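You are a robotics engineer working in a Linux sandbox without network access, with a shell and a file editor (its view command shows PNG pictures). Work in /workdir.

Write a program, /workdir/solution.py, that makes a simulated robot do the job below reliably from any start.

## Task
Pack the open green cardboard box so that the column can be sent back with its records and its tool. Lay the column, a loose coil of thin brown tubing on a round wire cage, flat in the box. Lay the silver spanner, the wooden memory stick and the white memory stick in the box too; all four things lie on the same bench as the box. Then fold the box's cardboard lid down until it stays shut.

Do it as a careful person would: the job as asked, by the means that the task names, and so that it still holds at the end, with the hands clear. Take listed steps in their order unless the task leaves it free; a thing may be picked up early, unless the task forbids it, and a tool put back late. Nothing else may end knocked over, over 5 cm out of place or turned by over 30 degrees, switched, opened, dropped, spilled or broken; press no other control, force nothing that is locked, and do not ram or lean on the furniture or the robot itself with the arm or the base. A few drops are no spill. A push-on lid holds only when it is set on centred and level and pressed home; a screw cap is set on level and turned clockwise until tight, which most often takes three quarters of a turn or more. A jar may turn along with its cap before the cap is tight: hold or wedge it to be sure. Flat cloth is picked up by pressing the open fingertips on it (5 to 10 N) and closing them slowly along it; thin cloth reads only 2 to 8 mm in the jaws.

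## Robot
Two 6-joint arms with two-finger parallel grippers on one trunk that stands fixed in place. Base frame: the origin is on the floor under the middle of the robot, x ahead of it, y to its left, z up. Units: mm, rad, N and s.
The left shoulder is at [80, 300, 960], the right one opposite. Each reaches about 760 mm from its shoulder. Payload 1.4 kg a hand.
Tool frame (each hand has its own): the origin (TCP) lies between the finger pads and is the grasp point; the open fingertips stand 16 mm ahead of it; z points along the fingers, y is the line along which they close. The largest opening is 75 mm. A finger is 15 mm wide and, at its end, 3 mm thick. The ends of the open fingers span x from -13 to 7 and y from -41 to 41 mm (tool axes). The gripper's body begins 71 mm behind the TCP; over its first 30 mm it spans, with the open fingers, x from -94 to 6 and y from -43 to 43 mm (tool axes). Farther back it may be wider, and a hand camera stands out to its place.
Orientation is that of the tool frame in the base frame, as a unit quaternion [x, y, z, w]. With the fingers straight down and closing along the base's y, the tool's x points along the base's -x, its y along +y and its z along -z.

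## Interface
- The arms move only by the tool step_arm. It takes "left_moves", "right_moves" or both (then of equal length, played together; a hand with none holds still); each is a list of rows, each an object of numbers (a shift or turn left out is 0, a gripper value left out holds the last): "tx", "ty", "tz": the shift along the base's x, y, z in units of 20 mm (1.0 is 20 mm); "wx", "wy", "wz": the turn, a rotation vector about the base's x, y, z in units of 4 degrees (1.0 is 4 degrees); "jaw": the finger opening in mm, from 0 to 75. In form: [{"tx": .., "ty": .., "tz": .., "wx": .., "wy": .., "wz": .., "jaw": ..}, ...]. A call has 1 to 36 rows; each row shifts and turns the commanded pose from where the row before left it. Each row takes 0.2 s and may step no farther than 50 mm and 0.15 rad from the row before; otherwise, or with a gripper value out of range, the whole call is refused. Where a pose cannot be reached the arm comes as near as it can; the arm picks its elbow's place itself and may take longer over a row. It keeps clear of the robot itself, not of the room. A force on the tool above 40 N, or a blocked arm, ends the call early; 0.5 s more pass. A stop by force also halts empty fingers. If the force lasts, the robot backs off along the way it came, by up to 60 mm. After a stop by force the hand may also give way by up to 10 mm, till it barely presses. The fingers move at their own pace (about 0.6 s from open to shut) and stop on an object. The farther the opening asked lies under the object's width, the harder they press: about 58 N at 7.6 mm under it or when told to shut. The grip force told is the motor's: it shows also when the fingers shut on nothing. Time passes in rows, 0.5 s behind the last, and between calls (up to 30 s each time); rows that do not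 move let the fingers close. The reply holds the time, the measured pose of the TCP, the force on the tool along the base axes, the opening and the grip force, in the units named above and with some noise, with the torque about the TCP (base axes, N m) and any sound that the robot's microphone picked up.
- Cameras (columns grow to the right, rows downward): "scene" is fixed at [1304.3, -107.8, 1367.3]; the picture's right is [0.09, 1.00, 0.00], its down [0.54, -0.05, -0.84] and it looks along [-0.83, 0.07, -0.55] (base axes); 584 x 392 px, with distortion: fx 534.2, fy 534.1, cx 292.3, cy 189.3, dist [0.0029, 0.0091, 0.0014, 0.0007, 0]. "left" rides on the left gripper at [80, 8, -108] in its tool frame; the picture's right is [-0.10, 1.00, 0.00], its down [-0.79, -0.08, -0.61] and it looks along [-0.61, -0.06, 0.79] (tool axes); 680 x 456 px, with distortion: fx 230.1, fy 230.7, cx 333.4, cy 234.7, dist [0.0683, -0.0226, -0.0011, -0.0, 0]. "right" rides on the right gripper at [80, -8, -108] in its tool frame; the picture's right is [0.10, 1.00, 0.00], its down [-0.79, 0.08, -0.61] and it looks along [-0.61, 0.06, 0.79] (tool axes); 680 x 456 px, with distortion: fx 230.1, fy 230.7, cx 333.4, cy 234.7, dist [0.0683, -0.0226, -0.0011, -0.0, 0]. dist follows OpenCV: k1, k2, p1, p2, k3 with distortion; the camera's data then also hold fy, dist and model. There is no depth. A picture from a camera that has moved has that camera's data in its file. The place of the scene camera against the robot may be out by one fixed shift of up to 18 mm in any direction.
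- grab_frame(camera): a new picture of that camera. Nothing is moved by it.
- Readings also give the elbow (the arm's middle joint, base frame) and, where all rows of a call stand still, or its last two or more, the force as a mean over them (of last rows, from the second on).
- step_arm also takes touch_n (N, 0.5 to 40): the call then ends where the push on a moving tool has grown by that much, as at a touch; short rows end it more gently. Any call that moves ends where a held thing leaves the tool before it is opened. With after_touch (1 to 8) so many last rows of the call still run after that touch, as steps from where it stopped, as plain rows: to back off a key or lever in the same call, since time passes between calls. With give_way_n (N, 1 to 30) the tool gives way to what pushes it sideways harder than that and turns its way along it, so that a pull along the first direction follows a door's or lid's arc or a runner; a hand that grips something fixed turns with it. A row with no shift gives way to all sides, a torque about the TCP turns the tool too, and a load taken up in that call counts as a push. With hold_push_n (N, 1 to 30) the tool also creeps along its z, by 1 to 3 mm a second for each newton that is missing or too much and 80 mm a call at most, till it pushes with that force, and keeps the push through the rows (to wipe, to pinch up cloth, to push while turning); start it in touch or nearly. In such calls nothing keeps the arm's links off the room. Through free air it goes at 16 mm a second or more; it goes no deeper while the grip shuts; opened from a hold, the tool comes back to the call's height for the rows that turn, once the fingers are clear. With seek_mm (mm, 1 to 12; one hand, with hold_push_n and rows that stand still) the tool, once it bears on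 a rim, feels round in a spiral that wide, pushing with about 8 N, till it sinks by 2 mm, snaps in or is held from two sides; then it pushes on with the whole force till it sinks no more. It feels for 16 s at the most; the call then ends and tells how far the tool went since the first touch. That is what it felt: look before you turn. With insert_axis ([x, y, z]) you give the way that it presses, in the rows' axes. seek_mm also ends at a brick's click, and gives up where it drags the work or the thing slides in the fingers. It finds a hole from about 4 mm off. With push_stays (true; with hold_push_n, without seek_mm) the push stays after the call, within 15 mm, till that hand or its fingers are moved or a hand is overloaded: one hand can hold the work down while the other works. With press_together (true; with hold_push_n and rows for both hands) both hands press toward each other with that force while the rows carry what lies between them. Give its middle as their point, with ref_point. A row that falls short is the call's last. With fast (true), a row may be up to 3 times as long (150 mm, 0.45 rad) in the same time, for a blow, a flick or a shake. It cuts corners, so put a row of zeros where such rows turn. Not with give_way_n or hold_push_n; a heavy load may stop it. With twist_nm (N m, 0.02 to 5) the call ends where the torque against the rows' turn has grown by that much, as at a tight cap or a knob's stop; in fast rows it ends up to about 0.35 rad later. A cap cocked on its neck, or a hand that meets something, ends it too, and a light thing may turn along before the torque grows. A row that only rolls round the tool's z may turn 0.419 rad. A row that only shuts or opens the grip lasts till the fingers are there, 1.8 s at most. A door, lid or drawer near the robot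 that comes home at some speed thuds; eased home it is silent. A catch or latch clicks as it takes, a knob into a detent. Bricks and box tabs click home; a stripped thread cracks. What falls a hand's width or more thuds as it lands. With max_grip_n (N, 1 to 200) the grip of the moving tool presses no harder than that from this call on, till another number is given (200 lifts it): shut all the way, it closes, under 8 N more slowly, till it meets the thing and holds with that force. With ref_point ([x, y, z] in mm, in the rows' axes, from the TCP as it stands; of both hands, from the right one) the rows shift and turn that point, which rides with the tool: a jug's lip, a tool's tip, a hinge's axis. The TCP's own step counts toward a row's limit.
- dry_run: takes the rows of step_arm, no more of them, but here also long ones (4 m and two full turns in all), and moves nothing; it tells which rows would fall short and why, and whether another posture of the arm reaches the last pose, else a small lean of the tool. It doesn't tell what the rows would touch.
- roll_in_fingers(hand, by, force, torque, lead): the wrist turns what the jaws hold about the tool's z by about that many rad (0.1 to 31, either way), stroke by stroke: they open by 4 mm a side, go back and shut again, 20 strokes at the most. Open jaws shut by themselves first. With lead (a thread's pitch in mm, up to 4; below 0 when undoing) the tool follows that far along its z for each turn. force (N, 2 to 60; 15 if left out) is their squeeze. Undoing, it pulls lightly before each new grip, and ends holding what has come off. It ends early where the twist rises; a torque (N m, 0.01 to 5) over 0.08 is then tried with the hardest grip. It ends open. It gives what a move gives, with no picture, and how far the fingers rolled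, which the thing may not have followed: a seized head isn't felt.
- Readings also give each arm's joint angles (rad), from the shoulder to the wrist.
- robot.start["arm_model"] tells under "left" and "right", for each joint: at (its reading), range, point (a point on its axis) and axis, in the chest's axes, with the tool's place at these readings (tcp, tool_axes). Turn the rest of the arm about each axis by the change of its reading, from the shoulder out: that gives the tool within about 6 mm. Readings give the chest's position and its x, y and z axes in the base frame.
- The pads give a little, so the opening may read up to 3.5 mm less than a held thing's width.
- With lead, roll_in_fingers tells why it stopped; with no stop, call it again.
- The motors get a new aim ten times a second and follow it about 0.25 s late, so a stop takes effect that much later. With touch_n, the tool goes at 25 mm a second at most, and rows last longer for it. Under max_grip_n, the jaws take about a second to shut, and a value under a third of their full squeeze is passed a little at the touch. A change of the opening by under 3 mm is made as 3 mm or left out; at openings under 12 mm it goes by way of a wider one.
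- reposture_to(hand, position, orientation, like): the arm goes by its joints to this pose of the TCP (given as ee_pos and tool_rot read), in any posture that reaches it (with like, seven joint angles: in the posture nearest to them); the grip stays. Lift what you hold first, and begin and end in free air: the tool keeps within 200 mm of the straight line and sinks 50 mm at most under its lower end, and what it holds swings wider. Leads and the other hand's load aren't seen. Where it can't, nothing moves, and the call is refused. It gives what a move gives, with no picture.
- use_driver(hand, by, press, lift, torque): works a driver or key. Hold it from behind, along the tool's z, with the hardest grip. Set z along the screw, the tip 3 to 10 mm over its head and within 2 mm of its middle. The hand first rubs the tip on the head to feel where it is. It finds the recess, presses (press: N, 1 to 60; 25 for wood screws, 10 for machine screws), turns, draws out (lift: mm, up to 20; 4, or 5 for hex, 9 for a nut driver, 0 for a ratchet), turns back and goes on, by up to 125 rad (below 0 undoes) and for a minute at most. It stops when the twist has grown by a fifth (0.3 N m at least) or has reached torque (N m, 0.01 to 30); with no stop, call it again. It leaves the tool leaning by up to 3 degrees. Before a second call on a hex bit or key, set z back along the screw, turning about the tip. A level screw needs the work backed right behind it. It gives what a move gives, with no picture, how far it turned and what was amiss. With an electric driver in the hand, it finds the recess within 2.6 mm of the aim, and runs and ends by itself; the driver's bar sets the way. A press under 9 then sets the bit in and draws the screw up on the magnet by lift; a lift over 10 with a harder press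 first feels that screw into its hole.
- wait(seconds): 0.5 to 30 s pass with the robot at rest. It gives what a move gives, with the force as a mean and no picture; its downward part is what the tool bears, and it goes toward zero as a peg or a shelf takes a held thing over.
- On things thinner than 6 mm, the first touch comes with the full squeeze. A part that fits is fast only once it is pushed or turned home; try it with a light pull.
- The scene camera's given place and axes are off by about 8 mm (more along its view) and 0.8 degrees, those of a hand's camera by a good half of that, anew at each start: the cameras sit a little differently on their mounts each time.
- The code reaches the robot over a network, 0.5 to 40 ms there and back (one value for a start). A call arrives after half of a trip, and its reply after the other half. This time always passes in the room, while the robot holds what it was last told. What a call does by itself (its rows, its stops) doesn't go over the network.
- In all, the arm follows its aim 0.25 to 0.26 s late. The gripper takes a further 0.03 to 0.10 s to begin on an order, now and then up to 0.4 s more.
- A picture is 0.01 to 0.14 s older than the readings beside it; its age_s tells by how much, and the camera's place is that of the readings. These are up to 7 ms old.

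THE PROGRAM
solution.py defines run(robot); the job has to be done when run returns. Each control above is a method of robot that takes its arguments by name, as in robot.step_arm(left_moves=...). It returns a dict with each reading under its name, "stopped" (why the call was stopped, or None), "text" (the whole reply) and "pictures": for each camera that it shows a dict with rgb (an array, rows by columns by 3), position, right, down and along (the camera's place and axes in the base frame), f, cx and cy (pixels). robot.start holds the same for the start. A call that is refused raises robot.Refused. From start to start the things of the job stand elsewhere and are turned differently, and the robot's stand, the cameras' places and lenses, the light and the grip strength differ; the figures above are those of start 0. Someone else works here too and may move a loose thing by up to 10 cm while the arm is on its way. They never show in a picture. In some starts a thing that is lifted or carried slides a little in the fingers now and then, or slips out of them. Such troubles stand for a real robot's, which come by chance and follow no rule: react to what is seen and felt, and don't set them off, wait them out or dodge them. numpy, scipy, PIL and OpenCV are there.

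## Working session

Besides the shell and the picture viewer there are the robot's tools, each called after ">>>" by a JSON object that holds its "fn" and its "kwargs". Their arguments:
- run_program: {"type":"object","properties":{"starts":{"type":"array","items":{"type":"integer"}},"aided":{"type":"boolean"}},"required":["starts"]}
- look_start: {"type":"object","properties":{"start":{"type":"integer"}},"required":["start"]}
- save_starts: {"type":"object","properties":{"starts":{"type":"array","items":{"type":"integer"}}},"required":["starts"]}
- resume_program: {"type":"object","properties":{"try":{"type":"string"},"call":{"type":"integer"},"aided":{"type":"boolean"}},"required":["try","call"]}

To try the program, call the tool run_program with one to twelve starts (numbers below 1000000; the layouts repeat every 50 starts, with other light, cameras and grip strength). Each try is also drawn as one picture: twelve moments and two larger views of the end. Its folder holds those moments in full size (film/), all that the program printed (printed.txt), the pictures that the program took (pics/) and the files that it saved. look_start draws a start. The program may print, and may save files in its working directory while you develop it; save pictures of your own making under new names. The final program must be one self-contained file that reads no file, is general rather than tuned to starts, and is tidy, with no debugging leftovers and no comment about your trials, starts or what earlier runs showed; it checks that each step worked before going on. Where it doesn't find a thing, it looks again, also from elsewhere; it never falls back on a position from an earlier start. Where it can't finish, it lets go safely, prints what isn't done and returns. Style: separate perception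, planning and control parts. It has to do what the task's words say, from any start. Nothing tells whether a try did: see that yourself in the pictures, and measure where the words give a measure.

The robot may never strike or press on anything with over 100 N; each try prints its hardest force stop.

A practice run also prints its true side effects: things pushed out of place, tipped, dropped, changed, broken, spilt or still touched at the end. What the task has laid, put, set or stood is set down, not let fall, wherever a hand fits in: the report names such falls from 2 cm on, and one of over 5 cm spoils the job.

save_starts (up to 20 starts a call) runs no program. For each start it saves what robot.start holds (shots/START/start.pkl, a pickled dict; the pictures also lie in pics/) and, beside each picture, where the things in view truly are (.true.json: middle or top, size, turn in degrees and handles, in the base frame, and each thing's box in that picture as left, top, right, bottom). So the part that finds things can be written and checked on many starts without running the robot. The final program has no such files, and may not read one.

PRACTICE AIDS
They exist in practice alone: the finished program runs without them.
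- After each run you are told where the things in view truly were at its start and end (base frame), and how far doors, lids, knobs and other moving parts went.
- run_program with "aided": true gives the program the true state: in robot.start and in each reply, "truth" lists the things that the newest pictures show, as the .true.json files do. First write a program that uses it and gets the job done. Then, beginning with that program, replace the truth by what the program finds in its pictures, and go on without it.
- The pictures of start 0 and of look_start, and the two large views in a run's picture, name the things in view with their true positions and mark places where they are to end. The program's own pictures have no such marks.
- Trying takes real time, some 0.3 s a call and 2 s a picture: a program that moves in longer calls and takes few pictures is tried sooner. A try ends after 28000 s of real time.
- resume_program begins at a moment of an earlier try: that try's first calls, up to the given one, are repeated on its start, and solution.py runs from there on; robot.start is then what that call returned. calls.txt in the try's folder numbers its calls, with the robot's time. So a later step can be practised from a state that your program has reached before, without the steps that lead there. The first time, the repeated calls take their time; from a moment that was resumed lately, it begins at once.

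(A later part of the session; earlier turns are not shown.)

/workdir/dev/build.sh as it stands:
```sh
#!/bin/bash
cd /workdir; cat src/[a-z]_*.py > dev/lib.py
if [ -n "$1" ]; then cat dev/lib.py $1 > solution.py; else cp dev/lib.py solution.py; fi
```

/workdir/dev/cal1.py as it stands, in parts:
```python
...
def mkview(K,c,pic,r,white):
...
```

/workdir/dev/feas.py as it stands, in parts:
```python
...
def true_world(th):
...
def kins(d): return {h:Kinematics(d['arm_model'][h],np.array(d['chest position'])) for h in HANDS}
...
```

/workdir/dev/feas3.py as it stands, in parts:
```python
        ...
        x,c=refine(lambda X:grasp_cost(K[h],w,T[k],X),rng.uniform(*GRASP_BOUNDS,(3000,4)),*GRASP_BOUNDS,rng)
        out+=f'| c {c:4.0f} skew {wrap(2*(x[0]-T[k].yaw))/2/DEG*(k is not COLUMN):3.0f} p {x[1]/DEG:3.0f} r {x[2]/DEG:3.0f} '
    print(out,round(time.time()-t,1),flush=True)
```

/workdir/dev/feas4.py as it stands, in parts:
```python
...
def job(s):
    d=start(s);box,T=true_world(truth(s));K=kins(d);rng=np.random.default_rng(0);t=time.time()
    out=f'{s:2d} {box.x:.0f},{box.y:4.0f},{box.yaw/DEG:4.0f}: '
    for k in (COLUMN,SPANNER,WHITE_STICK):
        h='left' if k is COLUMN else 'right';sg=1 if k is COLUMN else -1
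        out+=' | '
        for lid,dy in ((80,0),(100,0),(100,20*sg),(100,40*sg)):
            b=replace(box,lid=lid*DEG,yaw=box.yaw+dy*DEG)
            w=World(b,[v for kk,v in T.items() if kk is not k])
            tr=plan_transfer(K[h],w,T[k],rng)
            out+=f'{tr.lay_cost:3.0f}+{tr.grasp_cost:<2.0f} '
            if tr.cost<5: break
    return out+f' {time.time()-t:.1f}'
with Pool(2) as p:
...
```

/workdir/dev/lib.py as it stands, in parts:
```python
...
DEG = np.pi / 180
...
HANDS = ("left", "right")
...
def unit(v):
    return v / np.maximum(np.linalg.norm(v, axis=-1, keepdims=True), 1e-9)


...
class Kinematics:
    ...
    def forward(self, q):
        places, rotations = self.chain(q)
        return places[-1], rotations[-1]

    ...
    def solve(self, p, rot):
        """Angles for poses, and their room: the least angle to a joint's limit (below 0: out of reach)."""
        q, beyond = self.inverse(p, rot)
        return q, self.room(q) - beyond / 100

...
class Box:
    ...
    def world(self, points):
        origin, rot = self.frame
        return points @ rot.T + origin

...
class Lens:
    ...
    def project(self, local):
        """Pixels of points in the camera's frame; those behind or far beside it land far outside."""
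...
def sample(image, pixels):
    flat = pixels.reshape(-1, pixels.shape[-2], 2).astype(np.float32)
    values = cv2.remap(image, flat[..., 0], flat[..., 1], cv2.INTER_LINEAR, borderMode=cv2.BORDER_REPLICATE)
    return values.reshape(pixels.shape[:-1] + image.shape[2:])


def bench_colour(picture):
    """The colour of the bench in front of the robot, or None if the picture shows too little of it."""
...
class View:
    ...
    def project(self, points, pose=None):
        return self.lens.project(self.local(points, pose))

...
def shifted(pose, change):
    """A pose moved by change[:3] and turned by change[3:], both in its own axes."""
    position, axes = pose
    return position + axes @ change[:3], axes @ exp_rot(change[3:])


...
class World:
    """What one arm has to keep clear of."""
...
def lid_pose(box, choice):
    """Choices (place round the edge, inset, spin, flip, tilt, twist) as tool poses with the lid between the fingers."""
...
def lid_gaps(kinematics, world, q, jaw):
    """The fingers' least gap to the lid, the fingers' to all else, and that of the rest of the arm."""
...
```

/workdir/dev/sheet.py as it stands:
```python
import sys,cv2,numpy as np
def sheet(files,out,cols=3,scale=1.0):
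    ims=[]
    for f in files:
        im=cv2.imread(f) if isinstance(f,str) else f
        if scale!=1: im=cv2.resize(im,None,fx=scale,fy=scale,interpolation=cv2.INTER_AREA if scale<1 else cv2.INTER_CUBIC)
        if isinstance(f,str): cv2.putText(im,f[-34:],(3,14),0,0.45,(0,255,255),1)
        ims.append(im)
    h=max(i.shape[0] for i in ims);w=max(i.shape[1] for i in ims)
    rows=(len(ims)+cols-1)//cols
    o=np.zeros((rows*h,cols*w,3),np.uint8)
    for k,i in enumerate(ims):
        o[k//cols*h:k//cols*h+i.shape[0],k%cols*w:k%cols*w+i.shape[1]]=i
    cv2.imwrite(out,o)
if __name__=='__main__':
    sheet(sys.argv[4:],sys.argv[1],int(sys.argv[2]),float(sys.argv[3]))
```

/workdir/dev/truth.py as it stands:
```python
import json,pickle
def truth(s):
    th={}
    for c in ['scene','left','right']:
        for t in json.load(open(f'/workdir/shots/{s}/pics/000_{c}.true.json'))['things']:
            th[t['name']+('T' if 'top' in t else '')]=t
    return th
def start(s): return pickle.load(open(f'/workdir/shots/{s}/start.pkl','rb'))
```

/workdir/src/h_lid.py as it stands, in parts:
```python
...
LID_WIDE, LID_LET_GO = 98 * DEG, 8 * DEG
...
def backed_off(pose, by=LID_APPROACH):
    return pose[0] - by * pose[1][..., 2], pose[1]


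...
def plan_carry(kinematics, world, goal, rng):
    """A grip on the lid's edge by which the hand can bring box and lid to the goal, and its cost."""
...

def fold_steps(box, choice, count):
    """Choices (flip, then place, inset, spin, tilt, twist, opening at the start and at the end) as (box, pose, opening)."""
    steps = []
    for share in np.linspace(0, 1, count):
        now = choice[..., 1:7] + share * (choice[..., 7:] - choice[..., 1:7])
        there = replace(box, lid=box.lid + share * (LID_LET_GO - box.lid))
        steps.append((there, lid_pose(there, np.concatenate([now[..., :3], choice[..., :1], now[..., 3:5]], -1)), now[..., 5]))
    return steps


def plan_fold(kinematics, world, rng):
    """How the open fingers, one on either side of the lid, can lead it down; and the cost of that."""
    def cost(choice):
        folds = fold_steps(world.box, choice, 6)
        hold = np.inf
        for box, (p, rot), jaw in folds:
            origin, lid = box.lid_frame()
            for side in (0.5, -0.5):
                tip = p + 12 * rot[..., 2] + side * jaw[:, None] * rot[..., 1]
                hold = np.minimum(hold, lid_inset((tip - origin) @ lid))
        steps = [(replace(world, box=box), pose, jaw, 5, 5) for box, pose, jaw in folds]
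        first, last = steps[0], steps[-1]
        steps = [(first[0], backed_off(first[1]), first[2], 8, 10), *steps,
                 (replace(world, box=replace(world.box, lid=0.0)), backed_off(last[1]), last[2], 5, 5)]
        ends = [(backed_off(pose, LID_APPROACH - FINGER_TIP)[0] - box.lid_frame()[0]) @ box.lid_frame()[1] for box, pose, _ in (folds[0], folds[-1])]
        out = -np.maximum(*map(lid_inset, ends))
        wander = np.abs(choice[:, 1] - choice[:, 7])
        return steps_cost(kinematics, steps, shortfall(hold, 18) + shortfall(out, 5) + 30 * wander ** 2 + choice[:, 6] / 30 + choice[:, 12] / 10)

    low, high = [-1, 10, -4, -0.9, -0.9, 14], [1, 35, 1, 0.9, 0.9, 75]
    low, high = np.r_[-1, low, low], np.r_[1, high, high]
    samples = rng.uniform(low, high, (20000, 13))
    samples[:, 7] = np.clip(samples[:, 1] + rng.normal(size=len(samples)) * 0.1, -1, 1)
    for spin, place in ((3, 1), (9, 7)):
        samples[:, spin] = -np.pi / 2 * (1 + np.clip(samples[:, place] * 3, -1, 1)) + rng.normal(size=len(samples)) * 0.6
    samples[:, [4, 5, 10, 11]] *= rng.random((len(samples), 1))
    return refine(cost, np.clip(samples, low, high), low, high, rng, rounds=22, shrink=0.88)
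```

```bash
cd /workdir; python - <<'EOF'
p='/workdir/src/h_lid.py';s=open(p).read()
s=s.replace('def fold_steps(box, choice, count):','def swing_steps(box, angle, choice, count):').replace('(LID_LET_GO - box.lid)','(angle - box.lid)')
s=s.replace('def plan_fold(kinematics, world, rng):','def plan_swing(kinematics, world, angle, rng):').replace('fold_steps(world.box, choice, 6)','swing_steps(world.box, angle, choice, 6)')
s=s.replace('(replace(world, box=replace(world.box, lid=0.0)), backed_off(last[1]), last[2], 5, 5)','(last[0], backed_off(last[1]), last[2], 5, 5)')
open(p,'w').write(s)
EOF
cd dev; ./build.sh; cat > feas5.py <<'EOF'
from feas import *
from multiprocessing import Pool
np.set_printoptions(precision=1,suppress=True,linewidth=200)
def job(s):
    d=start(s);box,T=true_world(truth(s));K=kins(d);rng=np.random.default_rng(0);t=time.time()
    out=f'{s:2d} {box.x:.0f},{box.y:4.0f},{box.yaw/DEG:4.0f}: '
    for h in HANDS:
        x,c=plan_swing(K[h],World(box,[]),LID_WIDE,rng)
        out+=f'{c:4.0f} '
    box=replace(box,lid=LID_WIDE)
    for dy in (-40,-20,20,40):
        out+=f' | {dy}:'
        for h in HANDS:
            x,c=plan_carry(K[h],World(box,[]),replace(box,yaw=box.yaw+dy*DEG),rng);out+=f' {min(c,999):3.0f}'
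    return out+f' {time.time()-t:.1f}'
with Pool(2) as p:
    for o in p.imap(job,[1,2,4,5,6,7,8,10,13,14,15,16,17,18,19,20,21,24,31,32,34,36,38,39]): print(o,flush=True)
EOF
OMP_NUM_THREADS=1 python feas5.py; python -c "
from feas import *
k=kins(start(0))['left'];print(k.low/DEG,k.high/DEG,k.base,k.offset,k.upper,k.fore,k.drop,k.hand)"
```

```text
 1 659,  25,  85:    3    2  | -40: 999   3 | -20: 767   2 | 20:  50 357 | 40:  54 999 1.9
 2 576,   3,  90:    2    2  | -40: 533   7 | -20: 143   2 | 20:   4 143 | 40:   7 540 2.0
 4 536,  37,  34:    2    2  | -40:   8   2 | -20:   8   2 | 20:  52   2 | 40: 340   2 2.2
 5 572,  24, 155:    2    2  | -40:   2 547 | -20:   2 117 | 20:   2   2 | 40:   5   6 2.2
 6 507,   1,  74:    3    2  | -40: 331   5 | -20:  81   4 | 20:  17   8 | 40:  29  51 2.1
 7 550,  -2,  89:    2    2  | -40: 413   6 | -20:  93   2 | 20:   5  72 | 40:   7 391 2.0
 8 634, 111,  -2:    2    2  | -40:   2 999 | -20:   2 999 | 20:   2  53 | 40:   5  65 2.1
10 522, -20,  87:    2    2  | -40: 386   7 | -20:  59   3 | 20:   5  33 | 40:   7 318 2.0
13 613,  43,  82:    3    2  | -40: 721   2 | -20: 491   2 | 20:  41  37 | 40:  55 697 2.0
14 572, -31,  81:    2    2  | -40: 713   4 | -20: 295   2 | 20:  17  29 | 40:  17 360 2.0
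15 596,  44, 173:    2    2  | -40:   2 194 | -20:   2   2 | 20:   2   2 | 40: 999   2 2.2
16 591,-100,-134:  508    2  | -40: 999   3 | -20: 999   2 | 20: 999   2 | 40: 999 999 1.5
17 538,  69,  88:    2    2  | -40: 320   2 | -20:  51   2 | 20:  13  17 | 40:  13 401 2.2
18 579, 100, 176:    2    2  | -40:   4 423 | -20:   2   2 | 20:   2   2 | 40: 769   2 2.2
19 559, -25, 102:    2    3  | -40: 186  54 | -20:  10  25 | 20:   2 301 | 40:   2 439 2.0
20 546, -14, 101:    2    3  | -40: 182  41 | -20:  13  12 | 20:   2 103 | 40:   2 427 2.2
21 666,  -7,-173:    2    2  | -40:   2   6 | -20:   2   2 | 20: 895   2 | 40: 999   2 2.1
24 630, 159,  96:    3    2  | -40: 599   3 | -20: 154   2 | 20:  15 518 | 40:  41 999 2.0
31 607,  -2, 110:    2    5  | -40: 175 175 | -20:   2 175 | 20:   2 708 | 40:   2 708 2.0
32 588,  25,  20:    2    2  | -40:   2 352 | -20:   2   2 | 20:  22   2 | 40: 315   2 2.3
34 500, -29,  30:    3    2  | -40:  15   8 | -20:  15   5 | 20:  82   5 | 40: 359   5 2.4
36 616,  44,  87:    3    2  | -40: 766   3 | -20: 340   2 | 20:  30 190 | 40:  34 869 2.1
38 511,  22,  24:    2    2  | -40:   7  49 | -20:   5   5 | 20:  26   5 | 40: 299   5 2.3
39 504, -53,  13:    2    2  | -40:   5 499 | -20:   5   5 | 20:  16   5 | 40: 308   5 2.2
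[-173.00133971  -87.98408777   11.4591559   -74.22225607  -87.99993056
 -117.99510107] [147.99883797 118.01601198 161.20153857 101.77777352  88.00009903
 118.00506883] [ 59.9 300.1 960.1] 20.000000000000007 263.9903407323835 252.18045126456562 74.05146182821817 [ 4.40772199e+01 -9.24289116e-03  1.66304366e+02]
```

```bash
cd /workdir/dev; cat > t1.py <<'EOF'
from feas import *
np.set_printoptions(precision=0,suppress=True,linewidth=200)
for s in (1,13,24,36,6,14):
    d=start(s);box,T=true_world(truth(s));K=kins(d);rng=np.random.default_rng(0)
    box=replace(box,lid=LID_WIDE);goal=replace(box,yaw=box.yaw+30*DEG);k=K['left']
    x,c=plan_carry(k,World(box,[]),goal,rng);print(s,box.yaw/DEG,c,x[0].round(2),x[2]/DEG,x[3])
    for b,bo in((box,50),(box,0),(goal,0),(goal,50)):
        q,room=k.solve(*backed_off(lid_pose(b,x[None]),bo));print('  ',q/DEG,room/DEG,np.array(lid_gaps(k,World(b,[]),q,np.array([40.]))).T)
EOF
python t1.py
```

```text
1 85.0 54.207012970631965 -1.0 -42.00159181310423 -0.6024357448359925
   [[ 1. 53. 30. 95. 48. 98.]] [6.] [[20. 76. 12.]]
   [[-4. 51. 41. 81. 48. 92.]] [21.] [[17. 43. -4.]]
   [[-18.  22.  92.  24.  29.  40.]] [59.] [[17. 43. -4.]]
   [[-14.  14.  95.  32.  31.  43.]] [57.] [[20. 76. 12.]]
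13 82.0 55.422509314455624 -1.0 -42.01120930093378 -0.5446686273731112
   [[  4.  45.  44.  96.  48. 107.]] [6.] [[20. 76. 12.]]
   [[ -1.  43.  55.  82.  48. 100.]] [18.] [[17. 43. -4.]]
   [[-15.  14. 103.  24.  32.  45.]] [56.] [[17. 43. -4.]]
   [[-11.   6. 104.  34.  35.  49.]] [53.] [[20. 76. 12.]]
24 96.3401917459099 40.67423343961838 -0.1 -38.041898709719504 -0.6286589791423706
   [[  4.  28.  40. 101.  52.  86.]] [1.] [[ 18. 220.  54.]]
   [[-2. 25. 52. 85. 50. 78.]] [17.] [[ 17. 190.  15.]]
   [[-18.  11.  76.  45.  23.  29.]] [57.] [[ 17. 190.  15.]]
   [[-14.   4.  77.  52.  26.  32.]] [50.] [[ 18. 220.  54.]]
36 87.0 33.935264005349 -0.1 -36.907926972529665 -0.8794992328683633
   [[-8. 33. 34. 99. 52. 82.]] [2.] [[ 18. 220.  52.]]
   [[-13.  30.  46.  83.  51.  74.]] [18.] [[ 17. 190.  15.]]
   [[-29.  15.  71.  43.  22.  28.]] [58.] [[ 17. 190.  15.]]
   [[-26.   8.  73.  50.  25.  30.]] [52.] [[ 18. 220.  52.]]
6 74.0 26.500761167686377 0.18 -55.38562162718314 -1.0
   [[-39.  24.  38.  96.  28.  64.]] [6.] [[ 23. 230.  53.]]
   [[-43.  24.  49.  84.  27.  60.]] [18.] [[ 17. 189.  12.]]
   [[-50.  40.  25.  81.   9.  26.]] [13.] [[ 17. 189.  12.]]
   [[-49.  37.  18.  90.   9.  27.]] [7.] [[ 23. 230.  53.]]
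14 81.0 16.631425619090724 -0.11 -37.78391193591435 -0.26194905762135934
   [[-17.  28.  40.  94.  50.  78.]] [8.] [[ 18. 220.  53.]]
   [[-22.  27.  51.  79.  49.  70.]] [22.] [[ 17. 190.  18.]]
   [[-38.  15.  71.  44.  20.  26.]] [58.] [[ 17. 190.  18.]]
   [[-35.   8.  73.  50.  22.  28.]] [52.] [[ 18. 220.  53.]]
```

```bash
cd /workdir/dev; cat > t2.py <<'EOF'
from cal1 import *
ims=[]
for s in (0,1,2,3,4,5):
    d=start(s);K=kins(d);w={}
    for h in HANDS:
        v=mkview(K,h,d['pictures'][h],d,{h:np.float32(200)})
        im=np.clip((d['pictures'][h]['rgb'][:,:,::-1]/255.)**.55*255,0,255).astype(np.uint8)
        im=cv2.resize(im[190:400,180:500],None,fx=2,fy=2,interpolation=cv2.INTER_CUBIC)
        p,R=K[h].forward(v.angles[h])
        for P in [(x,sg*(37.5+t),z) for sg in(1,-1) for x,t,z in((6,0,16),(6,3,16),(-5,0,16),(6,0,0),(6,0,-20),(6,0,-40),(-16,0,0),(-30,0,-20))]:
            u=(v.project(R@np.array(P)+p)-[180,190]+.5)*2-.5
            cv2.circle(im,tuple(np.round(u).astype(int)),1,(0,0,255),-1)
        ims.append(im)
sheet(ims[:9],'../view/a.png',3,1)
EOF
python t2.py
```

```text
(no output)
```

View /workdir/view/a.png

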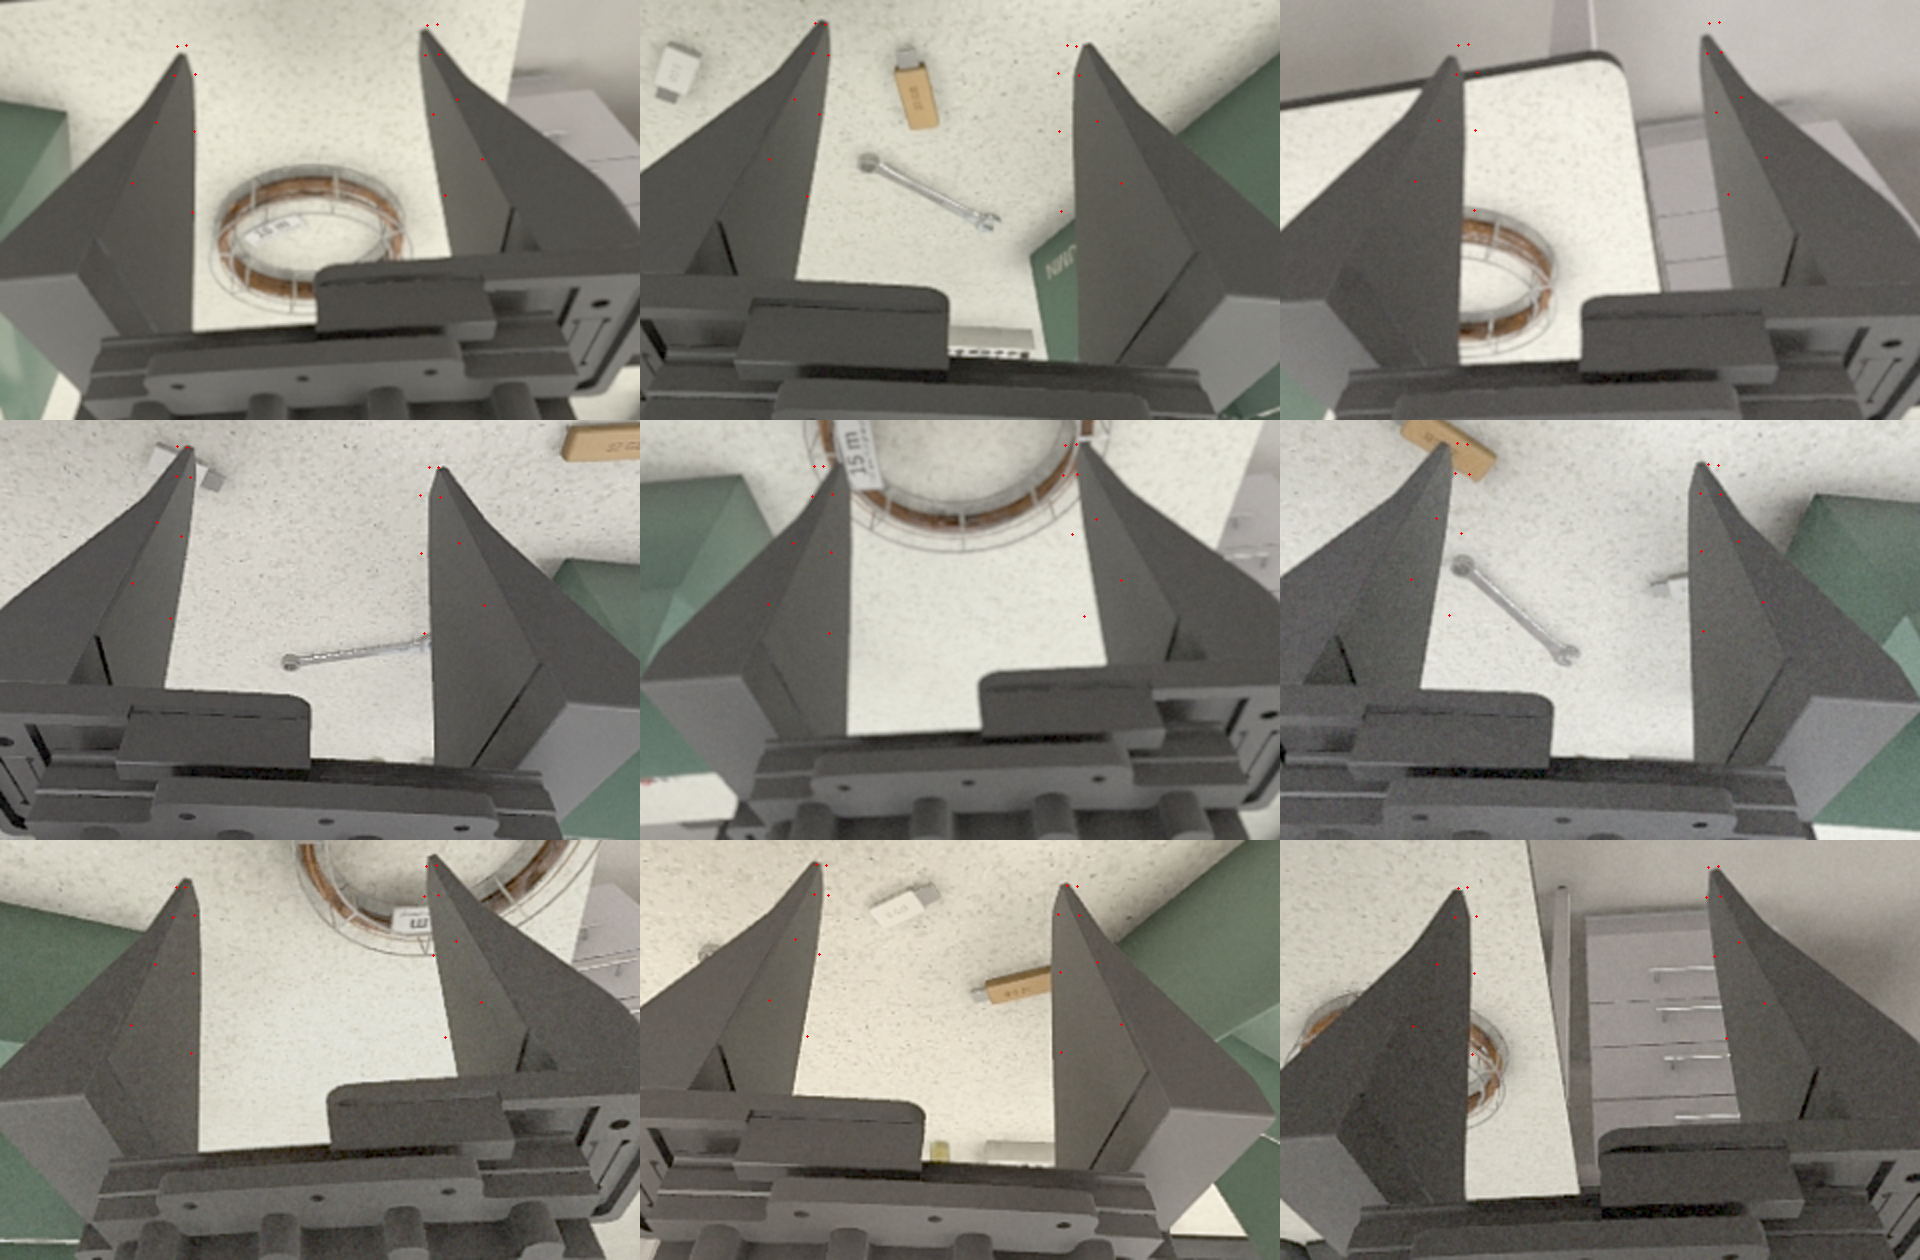

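```bash
cd /workdir/dev; cat > t3.py <<'EOF'
from cal1 import *
np.set_printoptions(precision=2,suppress=True,linewidth=200)
def find_tip(grey,guess):
    u,v=np.round(guess).astype(int)
    patch=grey[v-24:v+36,u-24:u+25]
    dark=np.percentile(patch[-10:],15);light=np.median(patch[:8])
    if light<2*dark: return None
    labels,n=ndimage.label(patch<(dark+light)/2)
    finger=labels==np.argmax(np.bincount(labels[-1],minlength=2)[1:])+1
    top=np.argmax(finger.any(1))
    if top<4 or top>45 or finger[top+6].sum()>14: return None
    around=np.median(patch[top-4:top+8][~ndimage.binary_dilation(finger,iterations=2)[top-4:top+8]&(ndimage.binary_dilation(finger,iterations=5)[top-4:top+8])])
    inside=np.median(patch[top+3:top+10][ndimage.binary_erosion(finger)[top+3:top+10]])
    cover=np.clip((around-patch)/(around-inside),0,1)*ndimage.binary_dilation(finger,iterations=2)
    area=np.cumsum(cover.sum(1));row=np.interp(30,area,np.arange(60)+.5)
    w=cover*np.clip(row-np.arange(60)+.5,0,1)[:,None]
    return np.array([u-24+w.sum(0)@np.arange(49)/w.sum(),v-24+w.sum(1)@np.arange(60)/w.sum()])
obs=[]
for s in range(40):
    d=start(s);K=kins(d)
    for h in HANDS:
        v=mkview(K,h,d['pictures'][h],d,{h:np.float32(200)});p,R=K[h].forward(v.angles[h])
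        for sg in(1,-1):
            t=find_tip(v.colour.mean(2),v.project(R@np.array([3,sg*38.5,14])+p))
            if t is not None: obs.append((s,h,sg,v,p,R,t))
print(len(obs))
def res(x,sel=lambda o:True): return np.array([o[3].project(o[5]@np.array([x[0],o[2]*x[1],x[2]])+o[4])-o[6] for o in obs if sel(o)])
r=least_squares(lambda x:np.r_[res(x).ravel()/4,(x[1]-38.7)/.3],[3,38.5,14]);print(r.x,res(r.x).std(0),res(r.x).mean(0))
for h in HANDS:
  for sg in(1,-1):print(h,sg,res(r.x,lambda o:o[1]==h and o[2]==sg).mean(0),np.array([o[6] for o in obs if o[1]==h and o[2]==sg]).std(0))
sep=[np.linalg.norm(a[6]-b[6])/a[3].lens.focal[0] for a,b in zip(obs,obs[1:]) if a[:2]==b[:2]];print(np.mean(sep),np.std(sep)/np.mean(sep))
for s in (2,12,27):
    log,st=pickle.load(open(f'../runs/007_start{s}/log.pkl','rb'));K=kins(st);white={}
    for h in HANDS:
        T={1:[],-1:[]}
        for c,pic,rr,th in log:
            if c!=h: continue
            v=mkview(K,c,pic,rr,white);p,R=K[h].forward(v.angles[h])
            for sg in T:
                g=v.project(R@(r.x*[1,sg,1])+p);t=find_tip(v.colour.mean(2),g)
                if t is not None:T[sg].append(t-g)
        print(s,h,[(len(t),np.median(t,0),np.median(abs(t-np.median(t,0)),0),np.abs(t-np.median(t,0)).max()) for t in T.values()])
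EOF
python t3.py; python cal2.py | awk 'NR%2==1'
```

```text
135
[ 7.06 38.89 12.14] [6.92 5.76] [-0.11  0.04]
left 1 [-0.08  0.43] [6.95 4.84]
left -1 [-1.5  -1.18] [7.38 5.91]
right 1 [-0.38  0.61] [7.61 5.91]
right -1 [1.21 0.12] [4.98 5.49]
0.5629124509595353 0.06128846388871777
2 left [(8, array([ 5.93, -1.59]), array([0.45, 0.4 ]), np.float64(26.792332458586742)), (12, array([10.83, -2.  ]), array([0.22, 0.53]), np.float64(2.769201108977626))]
2 right [(9, array([-7.2 , -1.39]), array([0.15, 0.37]), np.float64(1.0498028422711911)), (8, array([-8.66, -1.06]), array([0.5 , 0.23]), np.float64(12.069093848160392))]
12 left [(11, array([nan, nan]), array([nan, nan]), np.float64(nan)), (14, array([-0.06, -0.58]), array([0.31, 0.28]), np.float64(20.29727855394617))]
12 right [(10, array([1.67, 5.57]), array([0.64, 0.4 ]), np.float64(17.662715658234532)), (10, array([0.86, 6.58]), array([0.88, 0.41]), np.float64(22.960401040856027))]
27 left [(8, array([nan, nan]), array([nan, nan]), np.float64(nan)), (7, array([-5.77,  6.2 ]), array([0.13, 0.45]), np.float64(16.273855917624275))]
27 right [(6, array([ -2.3, -11.3]), array([0.17, 0.21]), np.float64(0.5547754204084612)), (8, array([ -4.8 , -13.98]), array([0.25, 0.26]), np.float64(0.7076368386457546))]
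2 left 21 mad 0.55 off [-0.09  0.2  -0.9  -2.25 -0.41  0.3 ] mount [-2.51  1.15 -8.05 -0.41 -0.62 -0.22] g 
2 right 21 mad 0.57 off [ 0.04  0.32 -0.04  3.99  0.89 -0.47] mount [ 5.18  1.24  0.16 -0.44  0.01 -0.15] g 
12 left 21 mad 0.55 off [-0.27  0.14  0.11  1.   -0.84  1.88] mount [-1.91  0.64  5.61 -0.29 -0.19 -0.01] g 
12 right 23 mad 0.55 off [-0.84  0.06 -0.05  0.86 -0.94  3.4 ] mount [-0.17 -4.33 -0.32 -0.45 -0.22 -0.07] g 
27 left 22 mad 0.50 off [-0.49  0.18  0.64  4.26 -1.66  0.78] mount [ 1.51 -2.07  4.26  0.34  0.17  0.1 ] g 
27 right 20 mad 0.47 off [-0.4   0.45 -0.22  4.61 -0.15 -1.1 ] mount [ 2.25  5.43  2.13 -0.59 -0.05 -0.17] g 
numpy/_core/fromnumeric.py:3860: RuntimeWarning: Mean of empty slice.
  return _methods._mean(a, axis=axis, dtype=dtype,
numpy/_core/_methods.py:144: RuntimeWarning: invalid value encountered in divide
  ret = ret.dtype.type(ret / rcount)
```

```bash
cd /workdir/dev; cat > t4.py <<'EOF'
from cal1 import *
from scipy.sparse import lil_matrix
np.set_printoptions(precision=2,suppress=True,linewidth=200)
OUT=np.array([(-50,0,-38),(-25,0,-14),(-13,0,4),(1,0,16),(6,1,15),(6,3,14),(6,6,0),(6,11,-12),(6,21,-32)],float)
CNT=[5,4,4,1,1,4,4,5]
def pts(O,jaw):
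    P=np.vstack([a+(b-a)*(np.arange(n)[:,None]+.5)/n for a,b,n in zip(O,O[1:],CNT)]);T=np.vstack([np.tile(unit(b-a),(n,1)) for a,b,n in zip(O,O[1:],CNT)])
    P=P+[0,jaw/2,0];return np.vstack([P,P*[1,-1,1]]),np.vstack([T,T*[1,-1,1]])
def edges(v,mount,O,reach):
    P,T=pts(O,v.jaws[v.camera]);u=v.project(P,mount);al=unit(v.project(P+T,mount)-u);n=al[:,::-1]*[1,-1]*np.sign(P[:,1:2])
    offs=np.arange(-reach-3,reach+3.1,.5);g=sample(v.colour.mean(2),u[:,None]+offs[:,None]*n[:,None])
    sl=ndimage.gaussian_filter1d(g,1.4,axis=1,order=1);inner,outer=np.roll(g,5,1),np.roll(g,-5,1)
    good=(inner<.35)&(outer>.45)&(sl>=np.roll(sl,1,1))&(sl>np.roll(sl,-1,1))&(abs(offs)<=reach)
    b=np.argmax(good*sl,1).clip(1,len(offs)-2);r=np.arange(len(b));a0,a1,a2=(sl[r,b+k] for k in(-1,0,1))
    sh=offs[b]+.25*np.clip((a0-a2)/np.minimum(a0-2*a1+a2,-1e-9),-1,1)
    return good[r,b],u+sh[:,None]*n,n
V=[]
for s in range(40):
    d=start(s);K=kins(d);w={}
    for h in HANDS:
        if bench_colour(d['pictures'][h]) is None: continue
        v=mkview(K,h,d['pictures'][h],d,w);p,R=K[h].forward(v.angles[h]);v.m=(R.T@(v.told[0]-p),R.T@v.told[1]);v.s=s;V.append(v)
sig=np.array([3.5]*3+[.4*DEG]*3);N=len(V);print(N)
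FREE=[(0,0),(1,0),(2,0),(3,0),(4,2),(5,2),(5,1),(6,1),(7,1),(8,1),(2,2),(6,2)]
def model(y):
    O=OUT.copy()
    for (i,j),d in zip(FREE,y):O[i,j]+=d
    return O
x=np.zeros(N*6+len(FREE))
for reach in (25,15,8,4,3,2):
    O=model(x[N*6:]);E=[edges(v,shifted(v.m,x[i*6:i*6+6]*sig),O,reach) for i,v in enumerate(V)]
    def f(x):
        P=pts(model(x[N*6:]),75)[0]
        m=np.concatenate([np.sum((v.project(P,shifted(v.m,x[i*6:i*6+6]*sig))-u)*n,1)*g for i,(v,(g,u,n)) in enumerate(zip(V,E))]);s=max(.5,reach/6)
        return np.r_[np.sign(m)*np.sqrt(np.log1p((m/s)**2))*s/.7,x[:N*6],x[N*6:]/5]
    M=sum(CNT)*2;S=lil_matrix((N*M+len(x),len(x)))
    for i in range(N):S[i*M:i*M+M,i*6:i*6+6]=1
    S[:N*M,N*6:]=1
    for i in range(len(x)):S[N*M+i,i]=1
    r=least_squares(f,x,jac_sparsity=S,max_nfev=15);x=r.x;G=np.array([e[0] for e in E])
    print(reach,G.mean(),np.median(abs(r.fun[:N*M][G.ravel()]))*.7)
O=model(x[N*6:]);print(O.round(1).tolist());X=x[:N*6].reshape(N,6)*sig/np.r_[1,1,1,DEG,DEG,DEG];print(X.mean(0),X.std(0))
print((r.fun[:N*M].reshape(N,M)*.7).sum(0)/G.sum(0),G.mean(0))
for v,xx in zip(V,X):
    if v.s in(2,12,27):print(v.s,v.camera,xx)
ims=[]
for i,v in enumerate(V[:6]):
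    im=np.clip(v.colour[:,:,::-1]**.6*230,0,255).astype(np.uint8);im=cv2.resize(im[190:400,180:500],None,fx=2,fy=2,interpolation=cv2.INTER_CUBIC)
    for u in v.project(pts(O,75)[0],shifted(v.m,x[i*6:i*6+6]*sig)): cv2.circle(im,tuple(np.round((u-[180,190]+.5)*2-.5).astype(int)),1,(0,0,255),-1)
    ims.append(im)
sheet(ims,'../view/a.png',3,1)
EOF
python t4.py
```

```text
80
25 0.8861607142857143 0.26750543836816515
15 0.9118303571428571 0.11910731987713931
8 0.9046875 0.10108058726878544
4 0.8948660714285714 0.09915342995327864
3 0.89375 0.09125817549739755
2 0.8595982142857143 0.09832094333666394
[[-43.8, 0.0, -38.0], [-28.1, 0.0, -14.0], [-18.1, 0.0, 1.8], [-5.2, 0.0, 16.0], [6.0, 1.0, 18.5], [6.0, 2.2, 13.9], [6.0, 4.7, 0.2], [6.0, 6.8, -12.0], [6.0, 15.0, -32.0]]
[ 0.27  0.81  1.7  -0.    0.05  0.05] [2.42 2.61 5.57 0.12 0.11 0.3 ]
[ 0.02  0.09  0.05  0.03 -0.02 -0.05 -0.01 -0.03 -0.05 -0.04 -0.03 -0.05 -0.05 -0.02 -0.42  0.04 -0.04 -0.05  0.   -0.02 -0.03 -0.05 -0.1   0.02  0.02 -0.02 -0.04 -0.07 -0.02  0.1   0.09  0.05  0.05
 -0.01  0.01 -0.02 -0.01 -0.    0.03  0.   -0.   -0.04  0.83  0.06 -0.06 -0.04  0.06  0.06  0.04  0.02 -0.05  0.04  0.06 -0.02  0.02 -0.04] [0.62 0.94 0.93 0.94 0.94 0.94 0.94 0.95 0.89 0.89 0.91 0.89 0.93 0.97 0.03 0.96 0.93 0.94 0.94 0.93 0.88 0.82 0.81 0.79 0.76 0.79 0.75 0.66 0.59 0.86 0.89 0.91 0.93 0.91 0.97 0.96 0.9  0.91 0.94
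 0.96 0.93 0.93 0.01 0.95 0.95 0.93 0.93 0.95 0.95 0.95 0.93 0.94 0.89 0.9  0.82 0.82]
2 left [-4.26  2.34 -3.44 -0.01 -0.25 -0.08]
2 right [ 3.59  1.01  2.77 -0.15  0.24  0.19]
12 left [-1.47  0.87  8.86 -0.   -0.05  0.14]
12 right [-1.44 -2.57  2.28 -0.03  0.03  0.03]
27 left [ 2.18 -2.84  7.73  0.26  0.14  0.44]
27 right [ 2.03  7.86  4.18 -0.1  -0.03 -0.56]
```

View /workdir/view/a.png

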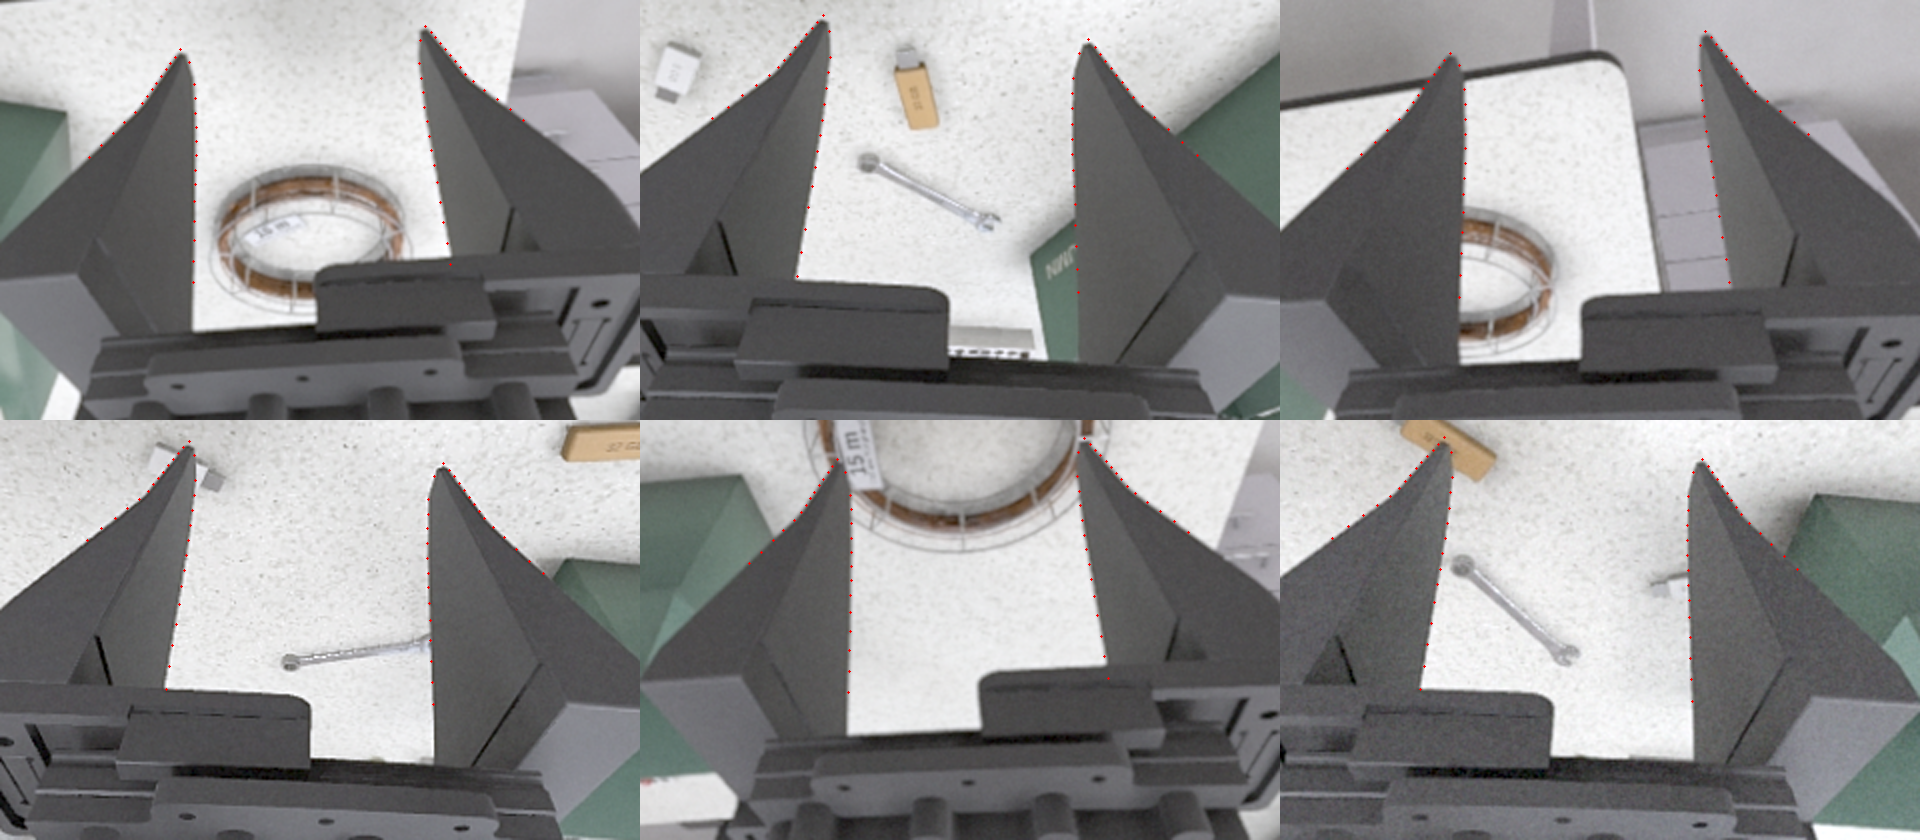

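```bash
cd /workdir/dev; cat >> t4.py <<'EOF'
X0=x[:N*6].reshape(N,6)*sig-np.r_[0,.8,2.3,0,0,0]
def f2(y):
    O2=O+y.reshape(-1,3);P=pts(O2,75)[0]
    m=np.concatenate([np.sum((v.project(P,shifted(v.m,xx))-u)*n,1)*g for v,xx,(g,u,n) in zip(V,X0,E)])
    return np.r_[m,y/1.5]
r=least_squares(f2,np.zeros(O.size),loss='cauchy',f_scale=.5);print(np.median(abs(r.fun[:N*M][G.ravel()])),(O+r.x.reshape(-1,3)).round(1).tolist())
EOF
python t4.py | tail -1
```

```text
0.11668606593401043 [[-49.7, 2.1, -37.9], [-28.4, 1.1, -11.3], [-17.7, 0.5, 1.7], [-5.4, 0.7, 16.2], [6.2, 1.1, 18.5], [6.7, 3.1, 14.0], [6.3, 5.9, 0.4], [6.8, 7.7, -12.1], [7.6, 15.0, -31.9]]
```

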